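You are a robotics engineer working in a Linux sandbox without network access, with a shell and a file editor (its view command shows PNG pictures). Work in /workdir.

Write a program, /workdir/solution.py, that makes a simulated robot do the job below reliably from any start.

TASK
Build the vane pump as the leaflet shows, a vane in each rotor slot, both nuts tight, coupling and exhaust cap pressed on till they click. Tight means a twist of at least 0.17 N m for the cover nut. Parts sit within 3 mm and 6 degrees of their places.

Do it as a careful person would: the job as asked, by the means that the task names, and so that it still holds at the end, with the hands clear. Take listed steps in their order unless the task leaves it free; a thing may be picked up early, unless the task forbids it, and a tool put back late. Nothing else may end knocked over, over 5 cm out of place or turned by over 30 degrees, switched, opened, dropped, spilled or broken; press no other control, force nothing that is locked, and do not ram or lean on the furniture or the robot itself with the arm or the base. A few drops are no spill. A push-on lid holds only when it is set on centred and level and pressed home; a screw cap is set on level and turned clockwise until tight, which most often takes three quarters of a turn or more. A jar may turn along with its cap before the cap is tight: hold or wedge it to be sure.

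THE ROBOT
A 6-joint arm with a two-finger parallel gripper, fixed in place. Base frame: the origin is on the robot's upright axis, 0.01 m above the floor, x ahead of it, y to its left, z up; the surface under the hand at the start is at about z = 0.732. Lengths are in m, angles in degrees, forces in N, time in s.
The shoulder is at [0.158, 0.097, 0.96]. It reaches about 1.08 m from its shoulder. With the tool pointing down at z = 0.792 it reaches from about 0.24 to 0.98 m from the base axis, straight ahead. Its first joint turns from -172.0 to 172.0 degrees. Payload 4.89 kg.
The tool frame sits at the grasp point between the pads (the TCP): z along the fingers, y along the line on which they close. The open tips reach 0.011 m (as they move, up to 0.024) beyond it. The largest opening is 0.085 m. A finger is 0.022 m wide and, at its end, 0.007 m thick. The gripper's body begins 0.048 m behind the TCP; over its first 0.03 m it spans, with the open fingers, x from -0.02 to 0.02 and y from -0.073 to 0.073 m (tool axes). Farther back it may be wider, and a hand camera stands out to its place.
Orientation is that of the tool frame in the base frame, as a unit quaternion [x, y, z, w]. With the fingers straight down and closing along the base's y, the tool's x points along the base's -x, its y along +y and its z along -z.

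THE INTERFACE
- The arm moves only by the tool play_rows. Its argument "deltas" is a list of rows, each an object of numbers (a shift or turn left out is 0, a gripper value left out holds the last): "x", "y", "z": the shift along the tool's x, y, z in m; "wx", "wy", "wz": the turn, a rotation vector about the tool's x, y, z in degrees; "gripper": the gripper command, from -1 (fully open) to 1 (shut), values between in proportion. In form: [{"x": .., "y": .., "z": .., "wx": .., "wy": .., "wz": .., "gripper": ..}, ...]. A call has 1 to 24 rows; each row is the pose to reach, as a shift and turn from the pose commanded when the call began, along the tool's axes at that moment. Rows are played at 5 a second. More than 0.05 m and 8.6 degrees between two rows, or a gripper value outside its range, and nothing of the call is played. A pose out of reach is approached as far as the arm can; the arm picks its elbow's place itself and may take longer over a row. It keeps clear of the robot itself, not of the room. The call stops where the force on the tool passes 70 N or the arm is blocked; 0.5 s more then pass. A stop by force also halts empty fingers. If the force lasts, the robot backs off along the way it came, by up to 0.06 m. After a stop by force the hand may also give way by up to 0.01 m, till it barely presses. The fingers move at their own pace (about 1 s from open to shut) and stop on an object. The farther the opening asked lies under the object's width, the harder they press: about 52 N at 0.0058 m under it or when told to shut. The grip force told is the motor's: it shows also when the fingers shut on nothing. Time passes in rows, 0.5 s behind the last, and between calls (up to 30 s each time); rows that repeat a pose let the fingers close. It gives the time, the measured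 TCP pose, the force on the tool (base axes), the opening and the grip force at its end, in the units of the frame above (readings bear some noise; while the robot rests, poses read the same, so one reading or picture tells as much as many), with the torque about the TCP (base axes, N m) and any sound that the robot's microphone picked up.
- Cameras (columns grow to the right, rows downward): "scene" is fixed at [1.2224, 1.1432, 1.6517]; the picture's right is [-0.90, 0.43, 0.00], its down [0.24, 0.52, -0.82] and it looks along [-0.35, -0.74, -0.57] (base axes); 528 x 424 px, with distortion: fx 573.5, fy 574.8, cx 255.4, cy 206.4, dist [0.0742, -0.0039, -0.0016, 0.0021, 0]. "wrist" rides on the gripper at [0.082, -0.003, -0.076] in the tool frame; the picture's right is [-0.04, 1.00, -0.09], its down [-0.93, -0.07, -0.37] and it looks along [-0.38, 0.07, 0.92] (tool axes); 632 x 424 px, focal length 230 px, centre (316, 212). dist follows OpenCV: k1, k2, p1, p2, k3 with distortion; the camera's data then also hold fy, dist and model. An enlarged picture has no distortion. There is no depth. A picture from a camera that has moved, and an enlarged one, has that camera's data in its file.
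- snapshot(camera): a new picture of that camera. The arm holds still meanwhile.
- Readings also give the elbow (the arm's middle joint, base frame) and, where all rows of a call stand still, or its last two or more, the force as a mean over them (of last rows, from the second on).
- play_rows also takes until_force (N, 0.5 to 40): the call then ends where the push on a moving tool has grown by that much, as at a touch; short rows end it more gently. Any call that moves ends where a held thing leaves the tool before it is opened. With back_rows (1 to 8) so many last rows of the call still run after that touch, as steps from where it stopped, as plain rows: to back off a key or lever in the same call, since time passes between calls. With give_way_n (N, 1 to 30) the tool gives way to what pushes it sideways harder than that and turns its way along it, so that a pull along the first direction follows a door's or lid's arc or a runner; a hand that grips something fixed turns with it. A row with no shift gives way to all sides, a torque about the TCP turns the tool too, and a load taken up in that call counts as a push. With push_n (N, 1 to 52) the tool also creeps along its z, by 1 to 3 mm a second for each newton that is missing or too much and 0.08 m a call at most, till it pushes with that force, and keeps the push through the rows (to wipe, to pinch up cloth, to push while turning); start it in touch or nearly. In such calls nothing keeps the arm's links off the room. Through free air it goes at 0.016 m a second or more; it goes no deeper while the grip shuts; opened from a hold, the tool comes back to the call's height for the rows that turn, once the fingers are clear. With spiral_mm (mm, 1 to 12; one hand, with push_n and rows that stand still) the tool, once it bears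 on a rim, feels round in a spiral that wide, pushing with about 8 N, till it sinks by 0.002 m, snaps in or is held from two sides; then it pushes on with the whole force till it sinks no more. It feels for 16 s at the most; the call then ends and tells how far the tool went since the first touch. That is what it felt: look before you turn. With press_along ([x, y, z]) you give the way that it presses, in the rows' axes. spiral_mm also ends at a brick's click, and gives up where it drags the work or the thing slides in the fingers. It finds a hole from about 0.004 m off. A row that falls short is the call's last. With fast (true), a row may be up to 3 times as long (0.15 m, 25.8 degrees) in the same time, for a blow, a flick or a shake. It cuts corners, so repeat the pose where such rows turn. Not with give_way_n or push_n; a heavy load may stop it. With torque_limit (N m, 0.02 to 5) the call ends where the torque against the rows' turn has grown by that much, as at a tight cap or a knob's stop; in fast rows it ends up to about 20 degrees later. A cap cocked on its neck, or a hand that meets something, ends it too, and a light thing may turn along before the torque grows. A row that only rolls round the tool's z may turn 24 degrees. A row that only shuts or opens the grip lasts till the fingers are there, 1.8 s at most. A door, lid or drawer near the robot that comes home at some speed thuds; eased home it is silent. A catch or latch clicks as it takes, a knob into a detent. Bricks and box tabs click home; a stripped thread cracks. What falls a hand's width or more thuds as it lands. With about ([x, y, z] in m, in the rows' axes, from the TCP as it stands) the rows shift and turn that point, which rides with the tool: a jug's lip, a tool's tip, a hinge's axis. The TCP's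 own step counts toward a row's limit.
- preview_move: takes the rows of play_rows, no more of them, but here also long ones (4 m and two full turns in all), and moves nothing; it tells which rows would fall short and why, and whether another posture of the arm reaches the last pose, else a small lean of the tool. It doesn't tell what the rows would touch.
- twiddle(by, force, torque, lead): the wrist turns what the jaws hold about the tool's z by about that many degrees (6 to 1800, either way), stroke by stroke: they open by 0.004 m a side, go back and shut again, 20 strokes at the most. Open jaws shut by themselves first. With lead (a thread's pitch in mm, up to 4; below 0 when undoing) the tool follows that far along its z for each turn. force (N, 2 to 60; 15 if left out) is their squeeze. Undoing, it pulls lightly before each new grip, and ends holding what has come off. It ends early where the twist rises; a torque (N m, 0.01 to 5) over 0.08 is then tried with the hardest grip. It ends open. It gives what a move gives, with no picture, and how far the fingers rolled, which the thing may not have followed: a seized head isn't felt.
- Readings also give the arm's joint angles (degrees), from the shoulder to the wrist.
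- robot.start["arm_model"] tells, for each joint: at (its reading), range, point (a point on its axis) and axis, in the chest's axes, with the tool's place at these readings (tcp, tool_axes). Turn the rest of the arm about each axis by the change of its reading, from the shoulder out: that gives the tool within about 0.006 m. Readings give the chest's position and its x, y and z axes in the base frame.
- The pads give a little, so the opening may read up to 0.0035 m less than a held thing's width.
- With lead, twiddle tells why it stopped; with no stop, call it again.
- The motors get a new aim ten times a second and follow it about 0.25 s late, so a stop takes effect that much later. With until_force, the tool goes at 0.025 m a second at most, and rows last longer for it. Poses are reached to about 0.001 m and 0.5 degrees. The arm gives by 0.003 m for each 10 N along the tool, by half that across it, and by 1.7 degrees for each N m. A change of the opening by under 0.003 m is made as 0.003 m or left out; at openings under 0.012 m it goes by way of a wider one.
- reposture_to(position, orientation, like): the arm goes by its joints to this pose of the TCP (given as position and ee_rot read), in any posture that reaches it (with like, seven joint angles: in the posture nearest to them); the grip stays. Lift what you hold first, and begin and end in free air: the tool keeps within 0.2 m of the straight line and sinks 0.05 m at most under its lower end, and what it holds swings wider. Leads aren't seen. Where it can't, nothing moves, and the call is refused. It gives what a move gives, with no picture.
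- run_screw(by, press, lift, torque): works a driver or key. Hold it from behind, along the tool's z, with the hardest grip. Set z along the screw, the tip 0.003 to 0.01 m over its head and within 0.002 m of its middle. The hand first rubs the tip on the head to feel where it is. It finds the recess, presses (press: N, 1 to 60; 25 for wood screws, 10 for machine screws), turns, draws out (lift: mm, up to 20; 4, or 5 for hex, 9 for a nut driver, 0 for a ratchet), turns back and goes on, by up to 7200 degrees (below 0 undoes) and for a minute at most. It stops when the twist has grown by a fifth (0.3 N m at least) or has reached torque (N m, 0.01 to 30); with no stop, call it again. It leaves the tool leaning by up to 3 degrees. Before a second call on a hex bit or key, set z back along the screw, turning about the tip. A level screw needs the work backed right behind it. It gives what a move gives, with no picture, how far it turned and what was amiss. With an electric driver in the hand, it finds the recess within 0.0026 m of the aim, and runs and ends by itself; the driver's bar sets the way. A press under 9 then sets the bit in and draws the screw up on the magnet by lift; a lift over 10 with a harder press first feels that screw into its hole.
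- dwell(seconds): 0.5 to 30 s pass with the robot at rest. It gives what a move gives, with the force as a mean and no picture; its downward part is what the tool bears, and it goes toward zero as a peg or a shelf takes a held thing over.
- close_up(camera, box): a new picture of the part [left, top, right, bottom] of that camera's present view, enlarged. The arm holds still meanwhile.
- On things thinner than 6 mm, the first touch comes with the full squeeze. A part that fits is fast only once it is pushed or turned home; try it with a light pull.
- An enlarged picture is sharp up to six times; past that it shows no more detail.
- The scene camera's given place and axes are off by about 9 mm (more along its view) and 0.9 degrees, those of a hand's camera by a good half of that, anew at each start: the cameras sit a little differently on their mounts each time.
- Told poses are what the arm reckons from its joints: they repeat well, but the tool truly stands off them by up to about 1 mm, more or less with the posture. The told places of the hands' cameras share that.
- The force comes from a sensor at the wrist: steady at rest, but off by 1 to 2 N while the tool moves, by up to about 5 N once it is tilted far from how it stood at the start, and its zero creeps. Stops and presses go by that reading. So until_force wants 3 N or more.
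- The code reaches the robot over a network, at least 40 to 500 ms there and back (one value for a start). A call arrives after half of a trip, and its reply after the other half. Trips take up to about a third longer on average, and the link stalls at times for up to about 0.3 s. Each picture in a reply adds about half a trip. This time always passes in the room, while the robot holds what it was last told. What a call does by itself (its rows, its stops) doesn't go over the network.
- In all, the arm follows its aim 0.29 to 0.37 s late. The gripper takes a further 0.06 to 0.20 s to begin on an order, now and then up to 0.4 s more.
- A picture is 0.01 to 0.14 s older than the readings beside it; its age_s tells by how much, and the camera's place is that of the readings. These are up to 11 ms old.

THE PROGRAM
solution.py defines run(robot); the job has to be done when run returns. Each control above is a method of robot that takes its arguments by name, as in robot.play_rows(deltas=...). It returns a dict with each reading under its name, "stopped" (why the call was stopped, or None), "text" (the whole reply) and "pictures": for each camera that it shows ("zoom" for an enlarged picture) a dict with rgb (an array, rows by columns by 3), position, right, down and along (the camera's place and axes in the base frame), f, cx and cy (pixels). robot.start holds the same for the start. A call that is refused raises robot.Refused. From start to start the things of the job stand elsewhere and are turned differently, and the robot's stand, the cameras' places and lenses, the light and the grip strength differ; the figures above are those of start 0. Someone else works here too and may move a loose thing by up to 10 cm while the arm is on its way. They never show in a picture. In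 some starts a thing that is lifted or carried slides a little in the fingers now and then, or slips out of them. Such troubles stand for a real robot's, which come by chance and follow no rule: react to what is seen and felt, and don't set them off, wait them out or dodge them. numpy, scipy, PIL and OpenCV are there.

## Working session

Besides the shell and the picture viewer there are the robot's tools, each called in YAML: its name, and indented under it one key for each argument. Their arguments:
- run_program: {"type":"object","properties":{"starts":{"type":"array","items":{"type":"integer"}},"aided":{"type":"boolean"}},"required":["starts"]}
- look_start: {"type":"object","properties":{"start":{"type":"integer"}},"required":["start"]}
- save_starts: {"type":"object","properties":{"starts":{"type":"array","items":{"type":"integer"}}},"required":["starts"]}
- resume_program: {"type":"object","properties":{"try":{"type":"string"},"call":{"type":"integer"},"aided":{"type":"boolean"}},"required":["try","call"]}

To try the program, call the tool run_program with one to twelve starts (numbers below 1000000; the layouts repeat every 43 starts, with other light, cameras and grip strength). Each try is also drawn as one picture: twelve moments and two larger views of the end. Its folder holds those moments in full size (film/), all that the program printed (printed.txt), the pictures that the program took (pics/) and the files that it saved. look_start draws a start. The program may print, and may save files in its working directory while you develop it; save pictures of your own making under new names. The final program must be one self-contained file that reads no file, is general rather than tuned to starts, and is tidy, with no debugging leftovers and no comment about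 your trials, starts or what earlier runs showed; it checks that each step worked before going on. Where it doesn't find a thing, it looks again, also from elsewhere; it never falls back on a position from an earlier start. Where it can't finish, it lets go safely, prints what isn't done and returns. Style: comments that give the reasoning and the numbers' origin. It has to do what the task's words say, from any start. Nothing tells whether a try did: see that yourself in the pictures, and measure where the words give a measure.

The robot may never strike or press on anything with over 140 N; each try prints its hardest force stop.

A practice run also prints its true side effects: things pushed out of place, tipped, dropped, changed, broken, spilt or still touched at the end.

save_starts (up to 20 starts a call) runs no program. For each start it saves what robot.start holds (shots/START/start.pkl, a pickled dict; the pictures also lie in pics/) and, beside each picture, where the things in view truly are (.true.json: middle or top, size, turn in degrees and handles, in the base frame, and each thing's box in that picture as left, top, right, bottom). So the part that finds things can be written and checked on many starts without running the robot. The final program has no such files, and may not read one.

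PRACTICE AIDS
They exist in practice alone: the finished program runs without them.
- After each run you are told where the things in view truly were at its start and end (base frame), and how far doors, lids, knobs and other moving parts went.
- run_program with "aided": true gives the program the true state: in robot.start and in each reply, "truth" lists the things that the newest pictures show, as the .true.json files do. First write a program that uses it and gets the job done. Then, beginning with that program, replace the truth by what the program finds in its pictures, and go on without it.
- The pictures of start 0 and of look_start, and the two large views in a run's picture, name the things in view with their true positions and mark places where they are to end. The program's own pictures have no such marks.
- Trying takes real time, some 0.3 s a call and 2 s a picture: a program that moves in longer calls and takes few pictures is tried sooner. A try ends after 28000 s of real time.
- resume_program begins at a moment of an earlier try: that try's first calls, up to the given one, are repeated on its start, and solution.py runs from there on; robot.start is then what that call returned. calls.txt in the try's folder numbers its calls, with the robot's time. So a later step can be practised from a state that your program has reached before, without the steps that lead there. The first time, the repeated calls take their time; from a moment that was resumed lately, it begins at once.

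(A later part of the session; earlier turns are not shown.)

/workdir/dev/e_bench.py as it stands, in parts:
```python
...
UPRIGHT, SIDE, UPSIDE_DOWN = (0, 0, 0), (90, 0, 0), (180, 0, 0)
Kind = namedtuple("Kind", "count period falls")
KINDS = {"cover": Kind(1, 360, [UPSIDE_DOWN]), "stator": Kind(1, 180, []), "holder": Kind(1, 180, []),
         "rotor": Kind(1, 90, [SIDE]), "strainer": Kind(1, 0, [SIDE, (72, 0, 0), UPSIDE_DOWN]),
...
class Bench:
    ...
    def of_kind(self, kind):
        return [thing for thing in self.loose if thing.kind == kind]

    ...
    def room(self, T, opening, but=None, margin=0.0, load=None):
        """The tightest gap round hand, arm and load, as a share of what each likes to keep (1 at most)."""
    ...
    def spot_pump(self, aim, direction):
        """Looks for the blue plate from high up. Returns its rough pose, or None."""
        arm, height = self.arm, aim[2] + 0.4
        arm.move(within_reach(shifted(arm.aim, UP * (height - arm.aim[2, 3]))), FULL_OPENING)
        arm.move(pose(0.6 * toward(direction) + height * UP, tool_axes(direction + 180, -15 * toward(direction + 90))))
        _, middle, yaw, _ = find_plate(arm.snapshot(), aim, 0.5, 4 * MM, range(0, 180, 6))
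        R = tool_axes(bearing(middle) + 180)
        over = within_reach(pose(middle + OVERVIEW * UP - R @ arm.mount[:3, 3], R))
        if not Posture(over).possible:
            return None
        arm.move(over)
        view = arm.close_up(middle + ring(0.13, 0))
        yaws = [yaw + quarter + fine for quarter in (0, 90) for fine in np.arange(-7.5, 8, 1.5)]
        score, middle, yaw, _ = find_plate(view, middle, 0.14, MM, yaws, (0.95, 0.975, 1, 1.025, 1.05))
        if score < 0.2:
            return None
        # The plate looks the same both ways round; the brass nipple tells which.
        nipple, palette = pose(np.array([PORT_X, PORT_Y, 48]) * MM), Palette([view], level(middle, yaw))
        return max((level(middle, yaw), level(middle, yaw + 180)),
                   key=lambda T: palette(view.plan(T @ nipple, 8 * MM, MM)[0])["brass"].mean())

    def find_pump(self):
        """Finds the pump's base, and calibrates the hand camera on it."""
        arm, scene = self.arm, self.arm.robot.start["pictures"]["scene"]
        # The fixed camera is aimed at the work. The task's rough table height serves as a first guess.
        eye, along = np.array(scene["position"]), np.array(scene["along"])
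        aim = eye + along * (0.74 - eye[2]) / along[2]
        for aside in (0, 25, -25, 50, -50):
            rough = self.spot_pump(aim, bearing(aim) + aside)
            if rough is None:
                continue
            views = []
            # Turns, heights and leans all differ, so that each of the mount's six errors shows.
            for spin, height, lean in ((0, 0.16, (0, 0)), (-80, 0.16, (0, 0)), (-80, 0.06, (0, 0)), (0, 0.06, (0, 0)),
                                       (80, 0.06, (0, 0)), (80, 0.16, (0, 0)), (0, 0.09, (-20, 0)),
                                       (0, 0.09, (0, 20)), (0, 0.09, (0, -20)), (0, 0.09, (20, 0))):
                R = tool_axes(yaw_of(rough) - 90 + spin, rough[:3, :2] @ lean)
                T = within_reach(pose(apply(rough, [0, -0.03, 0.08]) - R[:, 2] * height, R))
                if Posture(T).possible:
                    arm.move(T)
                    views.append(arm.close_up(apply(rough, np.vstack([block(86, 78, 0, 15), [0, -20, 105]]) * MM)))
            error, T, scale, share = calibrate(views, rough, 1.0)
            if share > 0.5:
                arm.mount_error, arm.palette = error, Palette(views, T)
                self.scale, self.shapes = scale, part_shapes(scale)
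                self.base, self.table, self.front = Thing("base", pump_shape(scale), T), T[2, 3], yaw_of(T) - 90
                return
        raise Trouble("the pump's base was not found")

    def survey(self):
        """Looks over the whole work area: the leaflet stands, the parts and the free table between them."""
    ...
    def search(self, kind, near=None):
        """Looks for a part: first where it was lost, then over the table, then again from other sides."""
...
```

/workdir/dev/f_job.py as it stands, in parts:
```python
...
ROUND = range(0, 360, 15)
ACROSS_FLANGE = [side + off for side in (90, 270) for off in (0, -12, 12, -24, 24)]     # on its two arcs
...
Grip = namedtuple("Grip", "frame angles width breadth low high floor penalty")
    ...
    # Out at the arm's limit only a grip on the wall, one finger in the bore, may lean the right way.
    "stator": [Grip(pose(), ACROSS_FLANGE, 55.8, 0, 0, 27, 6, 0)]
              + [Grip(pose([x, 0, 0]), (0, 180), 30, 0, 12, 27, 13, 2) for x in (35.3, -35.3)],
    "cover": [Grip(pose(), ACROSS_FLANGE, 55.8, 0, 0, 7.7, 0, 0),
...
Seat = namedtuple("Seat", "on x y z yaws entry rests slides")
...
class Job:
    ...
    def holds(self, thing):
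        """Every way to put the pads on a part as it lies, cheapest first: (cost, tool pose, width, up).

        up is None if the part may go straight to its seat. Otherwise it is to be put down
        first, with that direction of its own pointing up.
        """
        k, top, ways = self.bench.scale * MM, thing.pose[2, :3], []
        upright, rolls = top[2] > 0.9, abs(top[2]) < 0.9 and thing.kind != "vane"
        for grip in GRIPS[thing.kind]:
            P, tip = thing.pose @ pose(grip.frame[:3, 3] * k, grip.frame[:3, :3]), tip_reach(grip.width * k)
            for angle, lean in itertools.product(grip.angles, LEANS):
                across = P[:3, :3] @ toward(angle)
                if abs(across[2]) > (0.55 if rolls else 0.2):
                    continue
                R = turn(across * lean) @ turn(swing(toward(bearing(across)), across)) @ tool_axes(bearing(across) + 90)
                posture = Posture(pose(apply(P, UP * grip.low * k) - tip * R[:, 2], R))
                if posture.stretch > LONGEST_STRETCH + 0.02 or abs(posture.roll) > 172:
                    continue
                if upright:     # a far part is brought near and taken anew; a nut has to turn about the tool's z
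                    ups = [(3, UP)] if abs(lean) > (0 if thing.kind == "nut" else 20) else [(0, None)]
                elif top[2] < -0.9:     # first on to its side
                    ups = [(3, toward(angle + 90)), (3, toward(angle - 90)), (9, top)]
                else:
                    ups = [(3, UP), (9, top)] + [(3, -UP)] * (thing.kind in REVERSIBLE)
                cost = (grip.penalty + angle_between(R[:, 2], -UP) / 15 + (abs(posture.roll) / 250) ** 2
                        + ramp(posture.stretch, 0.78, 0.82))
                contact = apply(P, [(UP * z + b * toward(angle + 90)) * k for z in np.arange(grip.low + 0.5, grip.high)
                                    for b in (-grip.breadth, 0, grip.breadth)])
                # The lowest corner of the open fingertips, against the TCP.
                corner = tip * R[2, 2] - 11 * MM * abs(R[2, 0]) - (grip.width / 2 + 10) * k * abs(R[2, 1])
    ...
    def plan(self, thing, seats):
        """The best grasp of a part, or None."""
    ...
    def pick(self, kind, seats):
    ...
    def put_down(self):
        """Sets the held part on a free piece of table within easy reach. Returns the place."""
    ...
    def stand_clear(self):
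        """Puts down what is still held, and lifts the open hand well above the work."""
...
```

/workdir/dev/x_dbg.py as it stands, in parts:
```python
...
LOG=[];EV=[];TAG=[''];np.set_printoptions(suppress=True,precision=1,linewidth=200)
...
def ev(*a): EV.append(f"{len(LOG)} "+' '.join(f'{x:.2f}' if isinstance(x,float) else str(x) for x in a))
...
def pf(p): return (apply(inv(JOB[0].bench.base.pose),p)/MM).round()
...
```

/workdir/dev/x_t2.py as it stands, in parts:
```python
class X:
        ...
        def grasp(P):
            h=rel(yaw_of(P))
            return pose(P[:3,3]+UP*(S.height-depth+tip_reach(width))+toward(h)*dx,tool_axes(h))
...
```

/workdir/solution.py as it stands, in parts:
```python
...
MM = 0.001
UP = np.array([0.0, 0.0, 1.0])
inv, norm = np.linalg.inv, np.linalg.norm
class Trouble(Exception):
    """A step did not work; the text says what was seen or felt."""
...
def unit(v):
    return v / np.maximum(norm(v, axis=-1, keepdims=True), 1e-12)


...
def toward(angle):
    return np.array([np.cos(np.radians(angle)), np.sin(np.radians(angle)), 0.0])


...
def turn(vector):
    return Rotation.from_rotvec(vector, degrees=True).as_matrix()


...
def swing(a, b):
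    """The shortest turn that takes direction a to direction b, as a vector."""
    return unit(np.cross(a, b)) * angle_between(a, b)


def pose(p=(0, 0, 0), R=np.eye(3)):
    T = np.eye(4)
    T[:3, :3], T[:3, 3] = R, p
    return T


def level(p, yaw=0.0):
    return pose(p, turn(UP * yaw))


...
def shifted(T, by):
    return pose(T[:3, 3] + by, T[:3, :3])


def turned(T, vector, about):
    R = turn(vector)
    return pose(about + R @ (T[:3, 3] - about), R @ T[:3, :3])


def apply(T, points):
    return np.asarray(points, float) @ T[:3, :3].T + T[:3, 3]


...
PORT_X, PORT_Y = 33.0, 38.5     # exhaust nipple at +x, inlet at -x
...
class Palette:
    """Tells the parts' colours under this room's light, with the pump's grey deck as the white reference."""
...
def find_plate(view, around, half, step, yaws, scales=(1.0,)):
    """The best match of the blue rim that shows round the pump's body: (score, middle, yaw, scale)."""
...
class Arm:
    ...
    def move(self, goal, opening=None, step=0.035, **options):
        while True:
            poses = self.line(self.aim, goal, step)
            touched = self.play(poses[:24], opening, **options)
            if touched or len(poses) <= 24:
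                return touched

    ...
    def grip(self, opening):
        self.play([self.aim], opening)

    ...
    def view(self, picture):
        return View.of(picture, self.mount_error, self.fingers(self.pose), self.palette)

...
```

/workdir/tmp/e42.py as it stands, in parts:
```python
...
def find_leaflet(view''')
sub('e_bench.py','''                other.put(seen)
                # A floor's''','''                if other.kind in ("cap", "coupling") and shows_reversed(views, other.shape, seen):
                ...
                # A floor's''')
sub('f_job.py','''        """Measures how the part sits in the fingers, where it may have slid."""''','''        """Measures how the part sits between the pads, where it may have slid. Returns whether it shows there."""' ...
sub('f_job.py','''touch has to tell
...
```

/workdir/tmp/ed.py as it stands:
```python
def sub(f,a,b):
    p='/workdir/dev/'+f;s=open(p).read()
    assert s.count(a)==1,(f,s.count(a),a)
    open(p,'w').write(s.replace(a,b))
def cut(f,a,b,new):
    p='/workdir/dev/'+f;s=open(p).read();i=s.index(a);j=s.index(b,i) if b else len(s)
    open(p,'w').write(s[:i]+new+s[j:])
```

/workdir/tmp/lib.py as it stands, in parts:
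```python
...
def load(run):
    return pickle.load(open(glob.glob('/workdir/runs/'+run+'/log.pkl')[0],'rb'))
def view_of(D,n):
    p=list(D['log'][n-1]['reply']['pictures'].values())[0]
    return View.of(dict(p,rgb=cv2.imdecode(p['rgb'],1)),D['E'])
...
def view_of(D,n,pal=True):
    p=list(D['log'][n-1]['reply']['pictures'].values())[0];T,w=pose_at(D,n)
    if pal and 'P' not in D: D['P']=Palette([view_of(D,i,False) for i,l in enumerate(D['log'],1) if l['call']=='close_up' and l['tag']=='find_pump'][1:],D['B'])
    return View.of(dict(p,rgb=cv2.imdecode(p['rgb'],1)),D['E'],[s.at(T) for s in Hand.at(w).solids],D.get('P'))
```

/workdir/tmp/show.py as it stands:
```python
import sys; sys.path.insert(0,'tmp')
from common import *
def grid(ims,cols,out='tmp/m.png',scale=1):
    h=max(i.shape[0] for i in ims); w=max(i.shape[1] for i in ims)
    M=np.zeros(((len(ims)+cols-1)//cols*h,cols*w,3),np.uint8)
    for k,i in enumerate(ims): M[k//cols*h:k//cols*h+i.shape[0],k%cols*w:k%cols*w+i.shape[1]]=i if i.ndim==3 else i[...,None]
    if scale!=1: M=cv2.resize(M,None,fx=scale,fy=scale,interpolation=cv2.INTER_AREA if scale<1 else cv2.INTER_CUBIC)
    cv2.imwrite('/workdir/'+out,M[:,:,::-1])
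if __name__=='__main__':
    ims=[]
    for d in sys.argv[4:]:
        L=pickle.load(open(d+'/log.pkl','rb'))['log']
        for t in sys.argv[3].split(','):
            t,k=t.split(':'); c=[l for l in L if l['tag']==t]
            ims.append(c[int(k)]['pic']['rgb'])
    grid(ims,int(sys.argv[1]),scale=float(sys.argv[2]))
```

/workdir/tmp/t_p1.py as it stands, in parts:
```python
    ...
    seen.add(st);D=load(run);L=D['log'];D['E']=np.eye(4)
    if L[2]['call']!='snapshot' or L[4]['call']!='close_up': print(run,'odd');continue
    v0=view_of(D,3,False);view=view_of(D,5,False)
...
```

View /workdir/tmp/m.png

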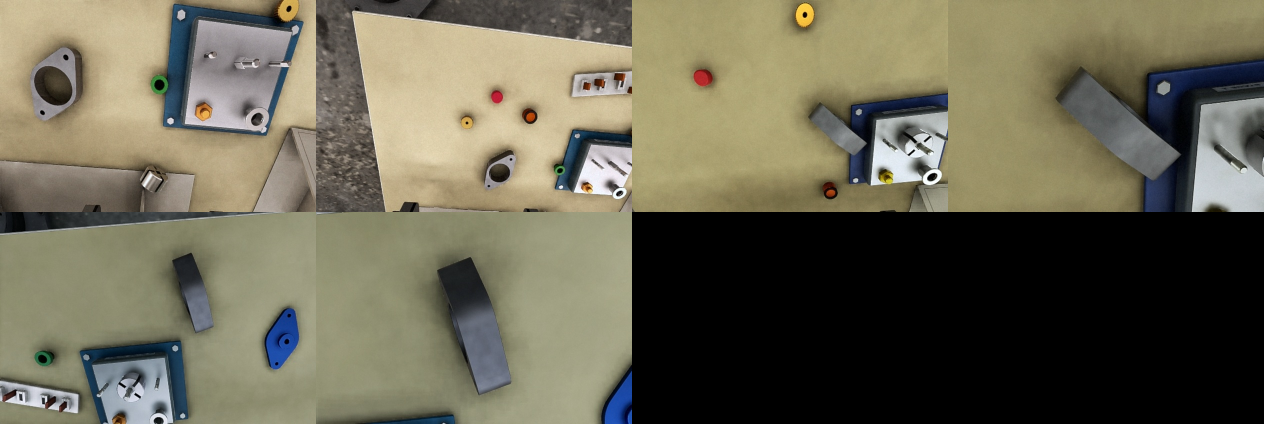

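```bash
cd /workdir && cat > tmp/e43.py <<'EOF'
from ed import *
cut('e_bench.py','''        yaws = [yaw + quarter + fine''','''    def find_pump''','''        # The scales cover the kit's own and a table 25 mm off the guess.
        finds = [find_plate(view, middle, 0.14, MM, yaw + quarter + np.arange(-7.5, 8, 1.5), np.arange(0.9, 1.13, 0.025))
                 for quarter in (0, 90)]
        # The plate looks much the same every way round; the brass nipple tells which is right.
        nipple, palette = pose(np.array([PORT_X, PORT_Y, 48]) * MM), Palette([view], level(middle, yaw))
        ways = [(score, level(middle, yaw + half)) for score, middle, yaw, _ in finds for half in (0, 180)]
        score, T = max(ways, key=lambda way: way[0] + palette(view.plan(way[1] @ nipple, 8 * MM, MM)[0])["brass"].mean())
        return T if score > 0.15 else None

''')
sub('e_bench.py','''"stator": Kind(1, 180, []),''','''"stator": Kind(1, 180, [ON_EDGE]),''')
sub('e_bench.py','''Kind = namedtuple''','''FLAT_SIDE = 64.1    # the direction in which one of the flange's straight sides faces
ON_EDGE = tuple(swing(toward(FLAT_SIDE), UP))
Kind = namedtuple''')
sub('f_job.py','''    "stator": [Grip(pose(), ACROSS_FLANGE, 55.8, 0, 0, 27, 6, 0)]
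''','''    "stator": [Grip(pose(), ACROSS_FLANGE, 55.8, 0, 0, 27, 6, 0),
               Grip(pose(UP * 13.75, turn(ON_EDGE).T), (FLAT_SIDE, FLAT_SIDE + 180), 27.5, 8, 15, 28, 0, 0)]
''')
sub('f_job.py','''abs(top[2]) < 0.9 and thing.kind != "vane"
''','''abs(top[2]) < 0.9 and thing.kind not in ("vane", "stator", "cover")
''')
sub('f_job.py','''                elif top[2] < -0.9:     # first on to its side
''','''                elif thing.kind == "stator":    # a flat part, once tipped past its balance, settles by itself
                    ups = [(3, unit(top + UP)), (3, unit(top - UP)), (9, top)]
                elif thing.kind == "cover":
                    ups = [(3, unit(toward(angle + side) + 0.3 * UP)) for side in (90, -90)] + [(9, top)]
                elif top[2] < -0.9:     # first on to its side
''')
EOF
cd tmp && python e43.py && cd .. && cat > dev/x_e5.py <<'EOF'

# practice only: every part is let fall on its way, to exercise the recovery
def steps(self):
    bench=self.bench;arm=self.arm
    bench.find_pump();bench.survey();base=bench.base;out=[]
    g=np.random.default_rng(int(abs(bench.table)*1e7)%99991)
    seats=[Seat(base,0,0,130,ROUND,10,0,0)]
    def get(kind,near):
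        for n in range(1,8):
            if near is not None or not bench.of_kind(kind):
                old=bench.of_kind(kind)
                if not bench.search(kind,near): raise Trouble('notfound')
            else: old=[]
            new=bench.of_kind(kind);hid=sorted(new,key=lambda t:min([norm(t.middle-o.middle) for o in old]))[:-1] if old else []
            self.skip=hid
            try:
                self.pick(kind,seats)
                if self.grasp.direct: return n
                near=self.put_down()
            except Lost as e: near=e.place
        raise Trouble('tries')
    for kind in KINDLIST:
        try:
            get(kind,None);way=(bench.base.pose-arm.aim)[:3,3]*[1,1,0]
            for _ in range(30):
                T=turned(shifted(arm.aim,unit(way)*min(norm(way),max(0,g.uniform(-0.03,0.06)))+UP*g.uniform(-0.01,0.04)),toward(g.uniform(0,360))*g.uniform(0,TILT),arm.aim[:3,3])
                if bench.room(T,arm.opening+0.02,margin=0.008,load=arm.held)>=1: arm.move(T);break
            p=apply(arm.pose,arm.held.middle);arm.held=None;arm.grip(min(0.085,arm.opening+0.02));ev('DROP',kind,pf(p))
            out.append(f'{kind}{get(kind,p)}')
            p=self.put_down();bench.search(kind,p)
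            t=min(bench.of_kind(kind),key=lambda t:norm(t.middle-p));bench.loose.remove(t);bench.fitted.append(t);t.quality=1.0
        except (Trouble,ValueError) as e:
            out.append(f'{kind}:{e}@{len(LOG)}');ev('FAILED',kind,e)
            if arm.held: self.stand_clear()
    print(' '.join(out))
    raise Trouble('test over')
_plan=Job.plan
Job.plan=lambda s,t,seats:None if t in getattr(s,'skip',[]) else _plan(s,t,seats)
Job.steps=steps
KINDLIST=4*['vane']+['nut','nut','strainer','cap','coupling','rotor','cover','stator'];TILT=22
EOF
cat dev/[a-f]_*.py dev/x_dbg.py dev/x_e5.py > solution.py && python -c "import solution"
```

```text
(no output)
```

run_program:
  starts: [35,32,36,37]
  aided: true

```text
start 35: the program ran to its end; ended at 1472 s after 891 calls; force stops 0; side effects: none; picture: runs/039_start35/film.png
truly, at the start (base frame, m): slotted rotor middle [0.618, 0.283, 0.766], turned 75.0 degrees; iron stator middle [0.624, -0.096, 0.766], turned -56.0 degrees; pump cover middle [0.519, 0.391, 0.76], turned 38.0 degrees; pump vane middle [0.751, 0.448, 0.774], turned 172.0 degrees; pump vane middle [0.707, 0.458, 0.774], turned -1.0 degrees; pump vane middle [0.677, 0.451, 0.774], turned 20.0 degrees; pump vane middle [0.64, 0.432, 0.774], turned 1.0 degrees; inlet strainer middle [0.535, -0.085, 0.763], turned -44.0 degrees; cover nut middle [0.508, 0.175, 0.762], turned 126.0 degrees; cover nut middle [0.743, 0.033, 0.762], turned -99.0 degrees; drive coupling middle [0.483, 0.116, 0.764], turned -92.0 degrees; exhaust cap middle [0.656, 0.054, 0.762], turned 29.0 degrees; leaflet middle [0.899, -0.11, 0.894], turned 85.0 degrees
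truly, at the end (base frame, m): 
vane2 vane2 vane2 vane2 nut2 nut3 strainer2 cap2 coupling1 rotor:tries@815 cover1 stator1
Stopped: test over.
Not fitted: rotor, stator, vanes, cover, nut, nut, coupling, cap, strainer.
real 1036 cpu 108

start 32: the program ran to its end; ended at 1696 s after 936 calls; force stops 0; side effects: none; picture: runs/039_start32/film.png
truly, at the start (base frame, m): slotted rotor middle [0.889, 0.163, 0.759], turned -54.0 degrees; iron stator middle [0.754, 0.258, 0.76], turned 42.0 degrees; pump cover middle [0.911, 0.32, 0.754], turned -53.0 degrees; pump vane middle [0.705, -0.005, 0.767], turned 29.0 degrees; pump vane middle [0.686, -0.013, 0.767], turned 25.0 degrees; pump vane middle [0.632, -0.042, 0.767], turned 12.0 degrees; pump vane middle [0.614, -0.056, 0.767], turned -151.0 degrees; inlet strainer middle [0.641, 0.046, 0.757], turned 159.0 degrees; cover nut middle [0.8, -0.006, 0.756], turned -60.0 degrees; cover nut middle [0.659, -0.14, 0.756], turned -94.0 degrees; drive coupling middle [0.594, -0.213, 0.758], turned -12.0 degrees; exhaust cap middle [0.688, -0.169, 0.756], turned -133.0 degrees; vane holder middle [0.66, -0.03, 0.754], turned -151.0 degrees
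truly, at the end (base frame, m): slotted rotor middle [0.89, 0.214, 0.759], turned 19.0 degrees; iron stator middle [0.732, 0.278, 0.76], turned 48.0 degrees; pump cover middle [0.812, 0.367, 0.754], turned -48.0 degrees; pump vane middle [0.485, -0.228, 0.759], turned 18.0 degrees; pump vane middle [0.523, -0.127, 0.759], turned -87.0 degrees; pump vane middle [0.558, 0.058, 0.759], turned 84.0 degrees; pump vane middle [0.519, -0.014, 0.759], turned -59.0 degrees; inlet strainer middle [0.651, 0.189, 0.757], turned 120.0 degrees; cover nut middle [0.583, 0.116, 0.756], turned -16.0 degrees; cover nut middle [0.719, -0.091, 0.756], turned 59.0 degrees; drive coupling middle [0.583, -0.209, 0.758], turned -144.0 degrees; exhaust cap middle [0.651, -0.137, 0.756], turned -21.0 degrees; vane holder middle [0.66, -0.03, 0.754], turned -151.0 degrees
vane4 vane4 vane5 vane4 nut3 nut3 strainer2 cap3 coupling2 rotor3 cover1 stator2
Stopped: test over.
Not fitted: rotor, stator, vanes, cover, nut, nut, coupling, cap, strainer.
real 1161 cpu 100

start 36: the program ran to its end; ended at 1474 s after 874 calls; force stops 0; side effects: none; picture: runs/039_start36/film.png
truly, at the start (base frame, m): slotted rotor middle [0.614, -0.105, 0.747], turned 73.0 degrees; iron stator middle [0.583, -0.208, 0.747], turned 70.0 degrees; pump cover middle [0.568, 0.291, 0.741], turned -67.0 degrees; pump vane middle [0.741, 0.413, 0.754], turned 132.0 degrees; pump vane middle [0.754, 0.395, 0.754], turned 138.0 degrees; pump vane middle [0.777, 0.386, 0.754], turned -21.0 degrees; pump vane middle [0.81, 0.333, 0.754], turned 143.0 degrees; inlet strainer middle [0.555, -0.031, 0.744], turned 15.0 degrees; cover nut middle [0.703, -0.333, 0.743], turned 64.0 degrees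; cover nut middle [0.678, -0.365, 0.743], turned -103.0 degrees; drive coupling middle [0.68, -0.196, 0.745], turned -134.0 degrees; exhaust cap middle [0.597, 0.18, 0.743], turned -10.0 degrees
truly, at the end (base frame, m): slotted rotor middle [0.651, -0.089, 0.752], turned 110.0 degrees; iron stator middle [0.575, -0.172, 0.747], turned 22.0 degrees; pump cover middle [0.579, 0.25, 0.741], turned -67.0 degrees; pump vane middle [0.703, 0.276, 0.747], turned -64.0 degrees; pump vane middle [0.6, 0.448, 0.747], turned -63.0 degrees; pump vane middle [0.523, 0.095, 0.747], turned 80.0 degrees; pump vane middle [0.734, 0.193, 0.747], turned 77.0 degrees; inlet strainer middle [0.512, -0.004, 0.744], turned -85.0 degrees; cover nut middle [0.666, -0.39, 0.743], turned -80.0 degrees; cover nut middle [0.592, -0.395, 0.743], turned -138.0 degrees; drive coupling middle [0.682, -0.304, 0.745], turned -119.0 degrees; exhaust cap middle [0.479, -0.323, 0.743], turned -138.0 degrees
there is no free place to put the nut down
vane2 vane2 vane2 vane3 nut3 nut:there is no free place to put the nut down@393 strainer2 cap4 coupling1 rotor:tries@805 cover1 stator1
Stopped: test over.
Not fitted: rotor, stator, vanes, cover, nut, nut, coupling, cap, strainer.
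real 1028 cpu 103

start 37: the program ran to its end; ended at 1608 s after 965 calls; force stops 1, the hardest at 72 N; side effects: none; picture: runs/039_start37/film.png
truly, at the start (base frame, m): slotted rotor middle [0.519, -0.187, 0.762], turned 46.0 degrees; iron stator middle [0.746, 0.088, 0.762], turned -26.0 degrees; pump cover middle [0.946, 0.234, 0.756], turned 17.0 degrees; pump vane middle [0.611, -0.223, 0.77], turned 33.0 degrees; pump vane middle [0.596, -0.233, 0.77], turned -144.0 degrees; pump vane middle [0.581, -0.254, 0.77], turned 32.0 degrees; pump vane middle [0.555, -0.279, 0.77], turned -140.0 degrees; inlet strainer middle [0.573, -0.131, 0.759], turned 62.0 degrees; cover nut middle [0.907, 0.021, 0.758], turned 67.0 degrees; cover nut middle [0.494, -0.309, 0.758], turned 66.0 degrees; drive coupling middle [0.727, -0.173, 0.76], turned -94.0 degrees; exhaust cap middle [0.843, 0.078, 0.758], turned -153.0 degrees
truly, at the end (base frame, m): slotted rotor middle [0.514, -0.165, 0.762], turned 47.0 degrees; iron stator middle [0.698, 0.051, 0.762], turned -30.0 degrees; pump cover middle [0.842, 0.097, 0.756], turned 32.0 degrees; pump vane middle [0.604, -0.226, 0.763], turned 40.0 degrees; pump vane middle [0.654, 0.009, 0.762], turned -141.0 degrees; pump vane middle [0.58, -0.253, 0.763], turned 41.0 degrees; pump vane middle [0.482, -0.433, 0.762], turned 33.0 degrees; inlet strainer middle [0.575, -0.084, 0.759], turned -83.0 degrees; cover nut middle [0.833, 0.17, 0.758], turned 83.0 degrees; cover nut middle [0.459, -0.273, 0.759], turned -88.0 degrees; drive coupling middle [0.736, -0.236, 0.76], turned -103.0 degrees; exhaust cap middle [0.912, 0.079, 0.758], turned 129.0 degrees
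vane4 vane:stopped in row 1: the force on the tool passed its limit at 72 N (the readings are from after the stop); the commanded pose is now the measured one@178 vane:tries@304 vane:tries@438 nut:notfound@531 nut3 strainer2 cap3 coupling1 rotor1 cover1 stator1
Stopped: test over.
Not fitted: rotor, stator, vanes, cover, nut, nut, coupling, cap, strainer.
real 1184 cpu 176
```

```bash
cd /workdir; cat > tmp/w.sh <<'EOF'
# w.sh run from to : events in a range of calls
echo "== $1"; awk -v a=$2 -v b=$3 '$1>=a && $1<=b && $2!="SEARCH" && $2!="reject"' /workdir/runs/$1/events.txt | sed 's/  */ /g' | cut -c1-${4:-110}
EOF
grep -h "DROP rotor" runs/039_start3[56]/events.txt; sh tmp/w.sh 039_start35 675 745; sh tmp/w.sh 039_start36 670 730
```

```text
563 DROP rotor [-129.  -50.   67.]
610 DROP rotor [148. -47.  60.]
== 039_start35
675 RAISE measure the rotor is not where it was seen
704 admit rotor 0.40 [ 404. -237. 20.] 
709 RAISE measure the rotor is not where it was seen
741 admit rotor 0.40 [ 404. -236. 20.] 
== 039_start36
671 RAISE measure the rotor is not where it was seen
691 admit rotor 0.50 [ 125. -235. 19.] err[-220.2 27.6 0.9] yaw-41 tilt90/90
698 RAISE measure the rotor is not where it was seen
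718 admit rotor 0.51 [ 125. -236. 19.] err[-220.5 27.9 0.9] yaw-41 tilt90/90
724 RAISE measure the rotor is not where it was seen
```

```bash
cd /workdir && sh tmp/w.sh 039_start35 563 640; sh tmp/w.sh 039_start36 610 650; awk '$1>=563 && $1<=575' runs/039_start35/events.txt; awk '$1>=610 && $1<=620' runs/039_start36/events.txt; cat > tmp/pp.py <<'EOF'
from lib import *
# pp.py cols scale run:n,n,a-b ...
ims=[]
for a in sys.argv[3:]:
    run,ns=a.split(':');L=load(run[:4]+'start'+run[4:])['log']
    for p in ns.split(','):
        lo,hi=(p.split('-')*2)[:2] if '-' not in p else p.split('-')
        for i in range(int(lo),int(hi)+1):
            l=L[i-1]
            if l['call'] in('close_up','snapshot'):
                im=cv2.imdecode(list(l['reply']['pictures'].values())[0]['rgb'],1);cv2.putText(im,f"{run[4:]}:{i} {l['tag']}",(4,22),0,0.8,(255,0,255),2);ims.append(im)
grid(ims,int(sys.argv[1]),scale=float(sys.argv[2]))
EOF
python tmp/pp.py 4 0.48 039_35:564-569,704,709 039_36:611-615,691
```

```text
== 039_start35
563 DROP rotor [-129. -50. 67.]
593 admit rotor 0.37 [ 405. -236. 20.] 
601 RAISE measure the rotor is not where it was seen
632 admit rotor 0.51 [ 375. -239. 20.] 
637 RAISE measure the rotor is not where it was seen
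== 039_start36
610 DROP rotor [148. -47. 60.]
617 admit nut 0.52 [427. 33. 9.] err[-0.7 -0.3 0.6] yaw-0 tilt180/180
636 admit rotor 0.51 [ 125. -236. 19.] err[-221.2 27.9 0.9] yaw-41 tilt90/90
643 RAISE measure the rotor is not where it was seen
649 admit nut 0.62 [427. 33. 9.] err[-0.5 -0.2 0.6] yaw-0 tilt180/180
563 DROP rotor [-129.  -50.   67.]
566   reject rotor 0.21 [-84. -13.  20.] 
569   reject rotor 0.04 [508. 173.  14.] 
572   reject rotor 0.26 [-97. -11.  14.] 
575   reject rotor 0.24 [-89.  -9.  14.] 
610 DROP rotor [148. -47.  60.]
613   reject rotor 0.14 [132. -12.  19.] 
616   reject rotor 0.12 [128. -13.  19.] 
617   admit nut 0.52 [427.  33.   9.] err[-0.7 -0.3  0.6] yaw-0 tilt180/180
620   reject rotor 0.13 [130. -14.  19.] 
```

View /workdir/tmp/m.png

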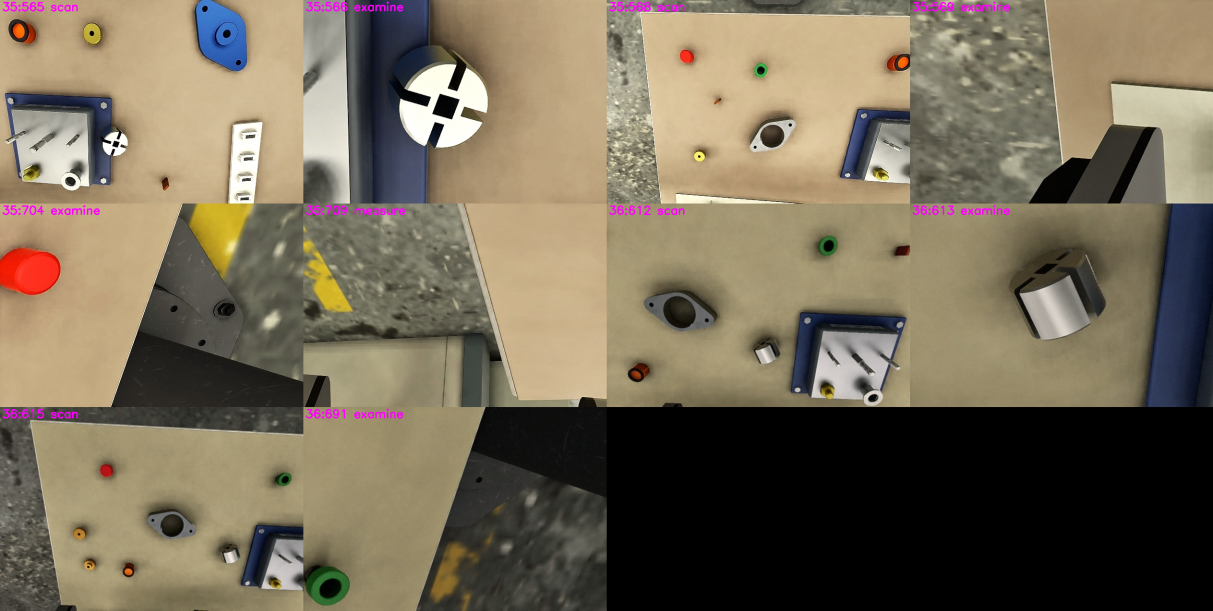

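```bash
cd /workdir && sh tmp/w.sh 039_start37 65 230 120 | grep -v '!'; sh tmp/w.sh 039_start37 440 480;  awk '$1>=455 && $1<=470' runs/039_start37/events.txt|grep reject
```

```text
== 039_start37
65 picked vane cost 0.93 lean 0 direct True w 4.00 H [ 0.5 -0.1 22.6]
67 DROP vane [305. -7. 104.]
71 admit vane 0.43 [250. -14. 10.] err[-0.7 -0.1 -4.6] yaw4 tilt90/66
74 admit vane 0.75 [289. 26. 2.] err[-1.4 0.3 0.6] yaw1 tilt90/90
78 measure vane 0.68 [ 2.2 -1.1 0.3] err[ 0.9 -0.8 0.9] yaw1 tilt89/90
87 RAISE pick the fingers did not close on the vane
90 admit vane 0.49 [294. -8. 21.] err[-5.3 -6.5 7. ] yaw-86 tilt0/66
92 admit vane 0.59 [251. -14. 10.] err[-1.6 -0.8 -4.6] yaw2 tilt90/66
92 RAISE pick the fingers have no room round the vane
96 admit vane 0.37 [273. 19. 14.] err[-1.1 9.9 12.3] yaw-1 tilt0/90
97 admit vane 0.54 [279. 28. 2.] err[ 0.1 -0.7 0.6] yaw1 tilt90/90
104 measure vane 0.59 [ 1.6 -0.1 0.3] err[ 1.8 -0.8 0.8] yaw1 tilt91/90
112 picked vane cost 8.70 lean 28 direct False w 11.60 H [ 1.1 0.1 28.3]
113 hold [0. 0. 0.] [0. 0. 0.] err[ 1.6 -0.9 2.9] yaw0 tilt180/4
117 put_down [480. 60. 3.]
120 admit vane 0.83 [482. 57. 14.] err[-1.1 -0.5 0.3] yaw1 tilt0/0
121 admit vane 0.62 [288. -14. 10.] err[-5.5 1.8 -4.6] yaw-0 tilt90/66
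125 measure vane 0.38 [-0.5 -1.2 -0. ] err[-1.7 -1.7 0.3] yaw-1 tilt0/0
132 picked vane cost 0.93 lean 0 direct True w 4.00 H [-0.4 0. 22.2]
133 hold [0. 0. 0.] [0. 0. 0.] err[ 0.3 -0.1 0.4] yaw0 tilt0/0
137 put_down [480. 60. 3.]
140 admit vane 0.77 [481. 59. 14.] err[-0.9 0. 0.3] yaw1 tilt0/0
144 measure vane 0.48 [-3.7 -3.5 0. ] err[-2.1 -1.5 0. ] yaw2 tilt0/7
152 picked vane cost 1.17 lean 0 direct True w 4.00 H [-0.2 0. 25.4]
154 DROP vane [239. -14. 96.]
157 admit vane 0.62 [208. 42. 2.] err[-0.3 0.9 0.6] yaw-86 tilt90/90
161 measure vane 0.65 [-2. -2.3 0.6] err[-2.3 -1.4 1.1] yaw-85 tilt91/90
167 RAISE pick the fingers did not close on the vane
170 admit vane 0.73 [215. 50. 2.] err[-0.6 -1.1 0.6] yaw1 tilt90/90
174 measure vane 0.62 [-1.4 -0.8 0.5] err[-2. -1.9 1.1] yaw2 tilt91/90
178 RAISE pick stopped in row 1: the force on the tool passed its limit at 72 N (the readings are from after the stop); 
178 FAILED vane stopped in row 1: the force on the tool passed its limit at 72 N (the readings are from after the stop);
183 measure vane 0.38 [-5.1 -1.9 -1. ] err[-2.9 -0.2 0.9] yaw1 tilt92/66
192 RAISE pick the fingers did not close on the vane
195 admit vane 0.41 [290. -7. 14.] err[ 0.3 -3.1 -0.8] yaw-78 tilt90/66
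201 admit vane 0.81 [211. 53. 2.] err[-1. 0.8 0.6] yaw1 tilt90/90
206 measure vane 0.41 [-1. -2.2 0.4] err[-0.8 -5.3 -0.4] yaw37 tilt91/66
210 RAISE pick the fingers met something on the way down to the vane
213 admit vane 0.31 [287. -12. 14.] err[-1. 3.3 -0.8] yaw-84 tilt90/66
214 admit vane 0.45 [295. -6. 14.] err[-3.1 -6.8 -0.8] yaw59 tilt90/66
221 measure vane 0.28 [3. 1.7 0.7] err[-0.1 -5.1 -0.1] yaw54 tilt87/66
228 RAISE pick the fingers met something on the way down to the vane
== 039_start37
442 measure nut 0.57 [-1.3 1.5 0. ] err[-0.7 -0.6 0.4] yaw0 tilt0/0
450 picked nut cost 1.27 lean 0 direct True w 24.10 H [-0.3 -0. 20.5]
452 DROP nut [390. -26. 74.]
456 admit vane 0.38 [288. -12. 10.] err[-0.5 1.2 -4.6] yaw1 tilt90/66
457 admit vane 0.38 [248. -17. 10.] err[ 1.6 4.1 -4.6] yaw7 tilt90/67
470 admit vane 0.38 [398. -79. 14.] err[-127.3 -21.2 -0.7] yaw-14 tilt0/66
471 admit vane 0.87 [ 62. -163. 14.] err[-5.2 2.4 0.3] yaw2 tilt0/1
478 admit vane 0.49 [258. -8. 10.] err[ 0.1 -9.4 -4.6] yaw5 tilt90/67
455   reject nut 0.16 [391. -73.  12.] 
458   reject vane 0.27 [128.   9.  14.] 
459   reject vane 0.38 [117.  25.   2.] 
460   reject vane 0.32 [402. -78.  14.] 
461   reject vane 0.20 [391. -80.  14.] 
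462   reject vane 0.21 [394. -68.  14.] 
463   reject vane 0.31 [388. -81.  14.] 
466   reject nut 0.25 [394. -76.  12.] 
467   reject vane 0.32 [248. -19.  21.] 
468   reject vane 0.34 [295. -12.  21.] 
469   reject vane 0.28 [288.  -8.  14.] 
```

```bash
cd /workdir && sh tmp/w.sh 039_start32 65 175 120| grep -v '!'; sh tmp/w.sh 039_start36 360 395| grep -v '!'
```

```text
== 039_start32
67 measure vane 0.27 [ 1. -0.4 -10.3] err[-0.4 -8.1 1.4] yaw-60 tilt0/90
77 RAISE pick the fingers did not close on the vane
80 admit strainer 0.62 [ 53. -112. 11.] err[-0.6 0. 0.2] yaw-0 tilt0/0
81 admit vane 0.57 [157. -57. 2.] err[-0.1 -0.3 0.1] yaw-0 tilt90/90
85 measure vane 0.83 [0.2 0.1 0.5] err[ 0.1 -0.2 0.5] yaw-0 tilt88/90
91 picked vane cost 8.43 lean 28 direct False w 11.60 H [-0.4 -0. 28.6]
92 hold [0. 0. 0.] [0. 0. 0.] err[-0.3 -0.6 1. ] yaw1 tilt0/2
96 put_down [ 180. -140. 3.]
99 admit vane 0.58 [ 169. -149. 2.] err[-0.1 -0.2 0.1] yaw1 tilt90/90
103 measure vane 0.80 [ 0.4 -0.6 0.2] err[ 0.3 -0.9 0.2] yaw0 tilt90/90
109 picked vane cost 9.40 lean 28 direct False w 11.60 H [-0.7 -0. 29.1]
110 hold [0. 0. 0.] [0. 0. 0.] err[ 0.8 0. -0.1] yaw0 tilt180/179
114 put_down [ 180. -140. 3.]
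118 admit vane 0.84 [ 180. -140. 14.] err[ 0.4 -0.3 0.7] yaw-2 tilt0/180
122 measure vane 0.67 [ 0.3 -0. 0. ] err[ 0.6 -0.3 0.7] yaw-1 tilt0/180
130 picked vane cost 0.93 lean 0 direct True w 4.00 H [-0.3 -0. 22.6]
131 hold [0. 0. 0.] [0. 0. 0.] err[ 0.4 -0.5 0.4] yaw0 tilt0/180
135 put_down [ 180. -140. 3.]
138 admit vane 0.88 [ 180. -140. 14.] err[-0.3 0.1 0.7] yaw-1 tilt0/180
142 measure vane 0.60 [-0.1 0.4 0. ] err[ 0.1 -0.1 0.4] yaw-2 tilt0/0
147 picked vane cost 0.95 lean 0 direct True w 11.60 H [-0.1 0. 22.9]
149 DROP vane [145. 3. 98.]
152 admit vane 0.50 [144. -25. 2.] err[ 0. -0.5 0.1] yaw2 tilt90/90
156 measure vane 0.70 [0.3 0.1 0.4] err[ 0.3 -0.4 0.5] yaw0 tilt90/90
165 RAISE pick the fingers did not close on the vane
168 admit vane 0.52 [132. -23. 2.] err[ 0.2 -0.2 0.1] yaw2 tilt90/90
172 measure vane 0.61 [-0.2 0. 0.3] err[ 0.1 -0.1 0.4] yaw2 tilt90/90
== 039_start36
362 put_down [440. -40. 3.]
365 admit nut 0.93 [440. -40. 9.] err[-0.1 -0.4 0.6] yaw0 tilt0/0
369 measure nut 0.81 [ 0.6 -0.3 0. ] err[-0. -0.2 0.6] yaw0 tilt0/0
378 picked nut cost 1.27 lean 0 direct True w 23.00 H [-0.5 0. 20.9]
380 DROP nut [371. 64. 93.]
383 admit nut 0.51 [427. 34. 9.] err[0.2 0.6 0.6] yaw-0 tilt180/180
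387 measure nut 0.54 [-0.2 -0. 0.2] err[-0. 0.6 0.8] yaw-0 tilt179/180
393 picked nut cost 7.81 lean 28 direct False w 23.00 H [-1.1 0. 20.5]
393 RAISE put_down there is no free place to put the nut down
393 FAILED nut there is no free place to put the nut down
393 RAISE put_down there is no free place to put the nut down
```

```bash
cd /workdir && sh tmp/w.sh 039_start37 1 65 120 | grep -v '!'; python tmp/pp.py 4 0.45 039_37:3-25,71,455,173,174
```

```text
== 039_start37
25 pump [803.1 -70.3 748.6] -138.61 1.01
29 admit cover 0.82 [-307. -136. 8.] err[-2.4 0.8 1. ] yaw1 tilt0/0
30 admit stator 0.88 [ -60. -154. 14.] err[ 0.2 -3.4 0.5] yaw1 tilt0/0
31 admit nut 0.86 [-140. 1. 10.] err[2. 0.2 0.4] yaw-0 tilt0/0
33 admit cap 0.91 [-128. -84. 10.] err[ 0.7 -1.2 0.9] yaw-0 tilt0/0
37 admit holder 0.71 [280. -9. 8.] 
41 admit strainer 0.71 [ 215. -102. 11.] err[ 1.8 -5.2 0.7] yaw0 tilt0/0
42 admit coupling 0.83 [125. 30. 12.] err[ 2.3 -2.3 0.3] yaw-0 tilt0/0
43 admit vane 0.46 [263. -9. 21.] err[ 3.9 -4.6 0. ] yaw-10 tilt0/0
44 admit vane 0.67 [245. -7. 21.] err[ 3.8 -4.4 0. ] yaw-8 tilt0/0
45 admit vane 0.65 [288. -3. 21.] err[ 4.2 -4.9 0. ] yaw-8 tilt0/0
50 admit rotor 0.60 [ 293. -100. 14.] err[-1.5 -1.8 0.4] yaw1 tilt0/0
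51 admit nut 0.84 [391. -23. 10.] err[ 0.5 -2.1 0.4] yaw0 tilt0/0
52 admit vane 0.81 [325. -7. 21.] err[-0.3 -1.6 0. ] yaw-2 tilt0/0
53 admit vane 0.77 [263. -15. 21.] err[-0.4 -0. 0. ] yaw1 tilt0/0
53 survey missing {} leaflets 2 spots 553 [-220. -160.] [480. 300.]
57 measure vane 0.45 [-1.9 -0.5 -0. ] err[-2.2 -2. 0. ] yaw2 tilt0/0
65 picked vane cost 0.93 lean 0 direct True w 4.00 H [ 0.5 -0.1 22.6]
```

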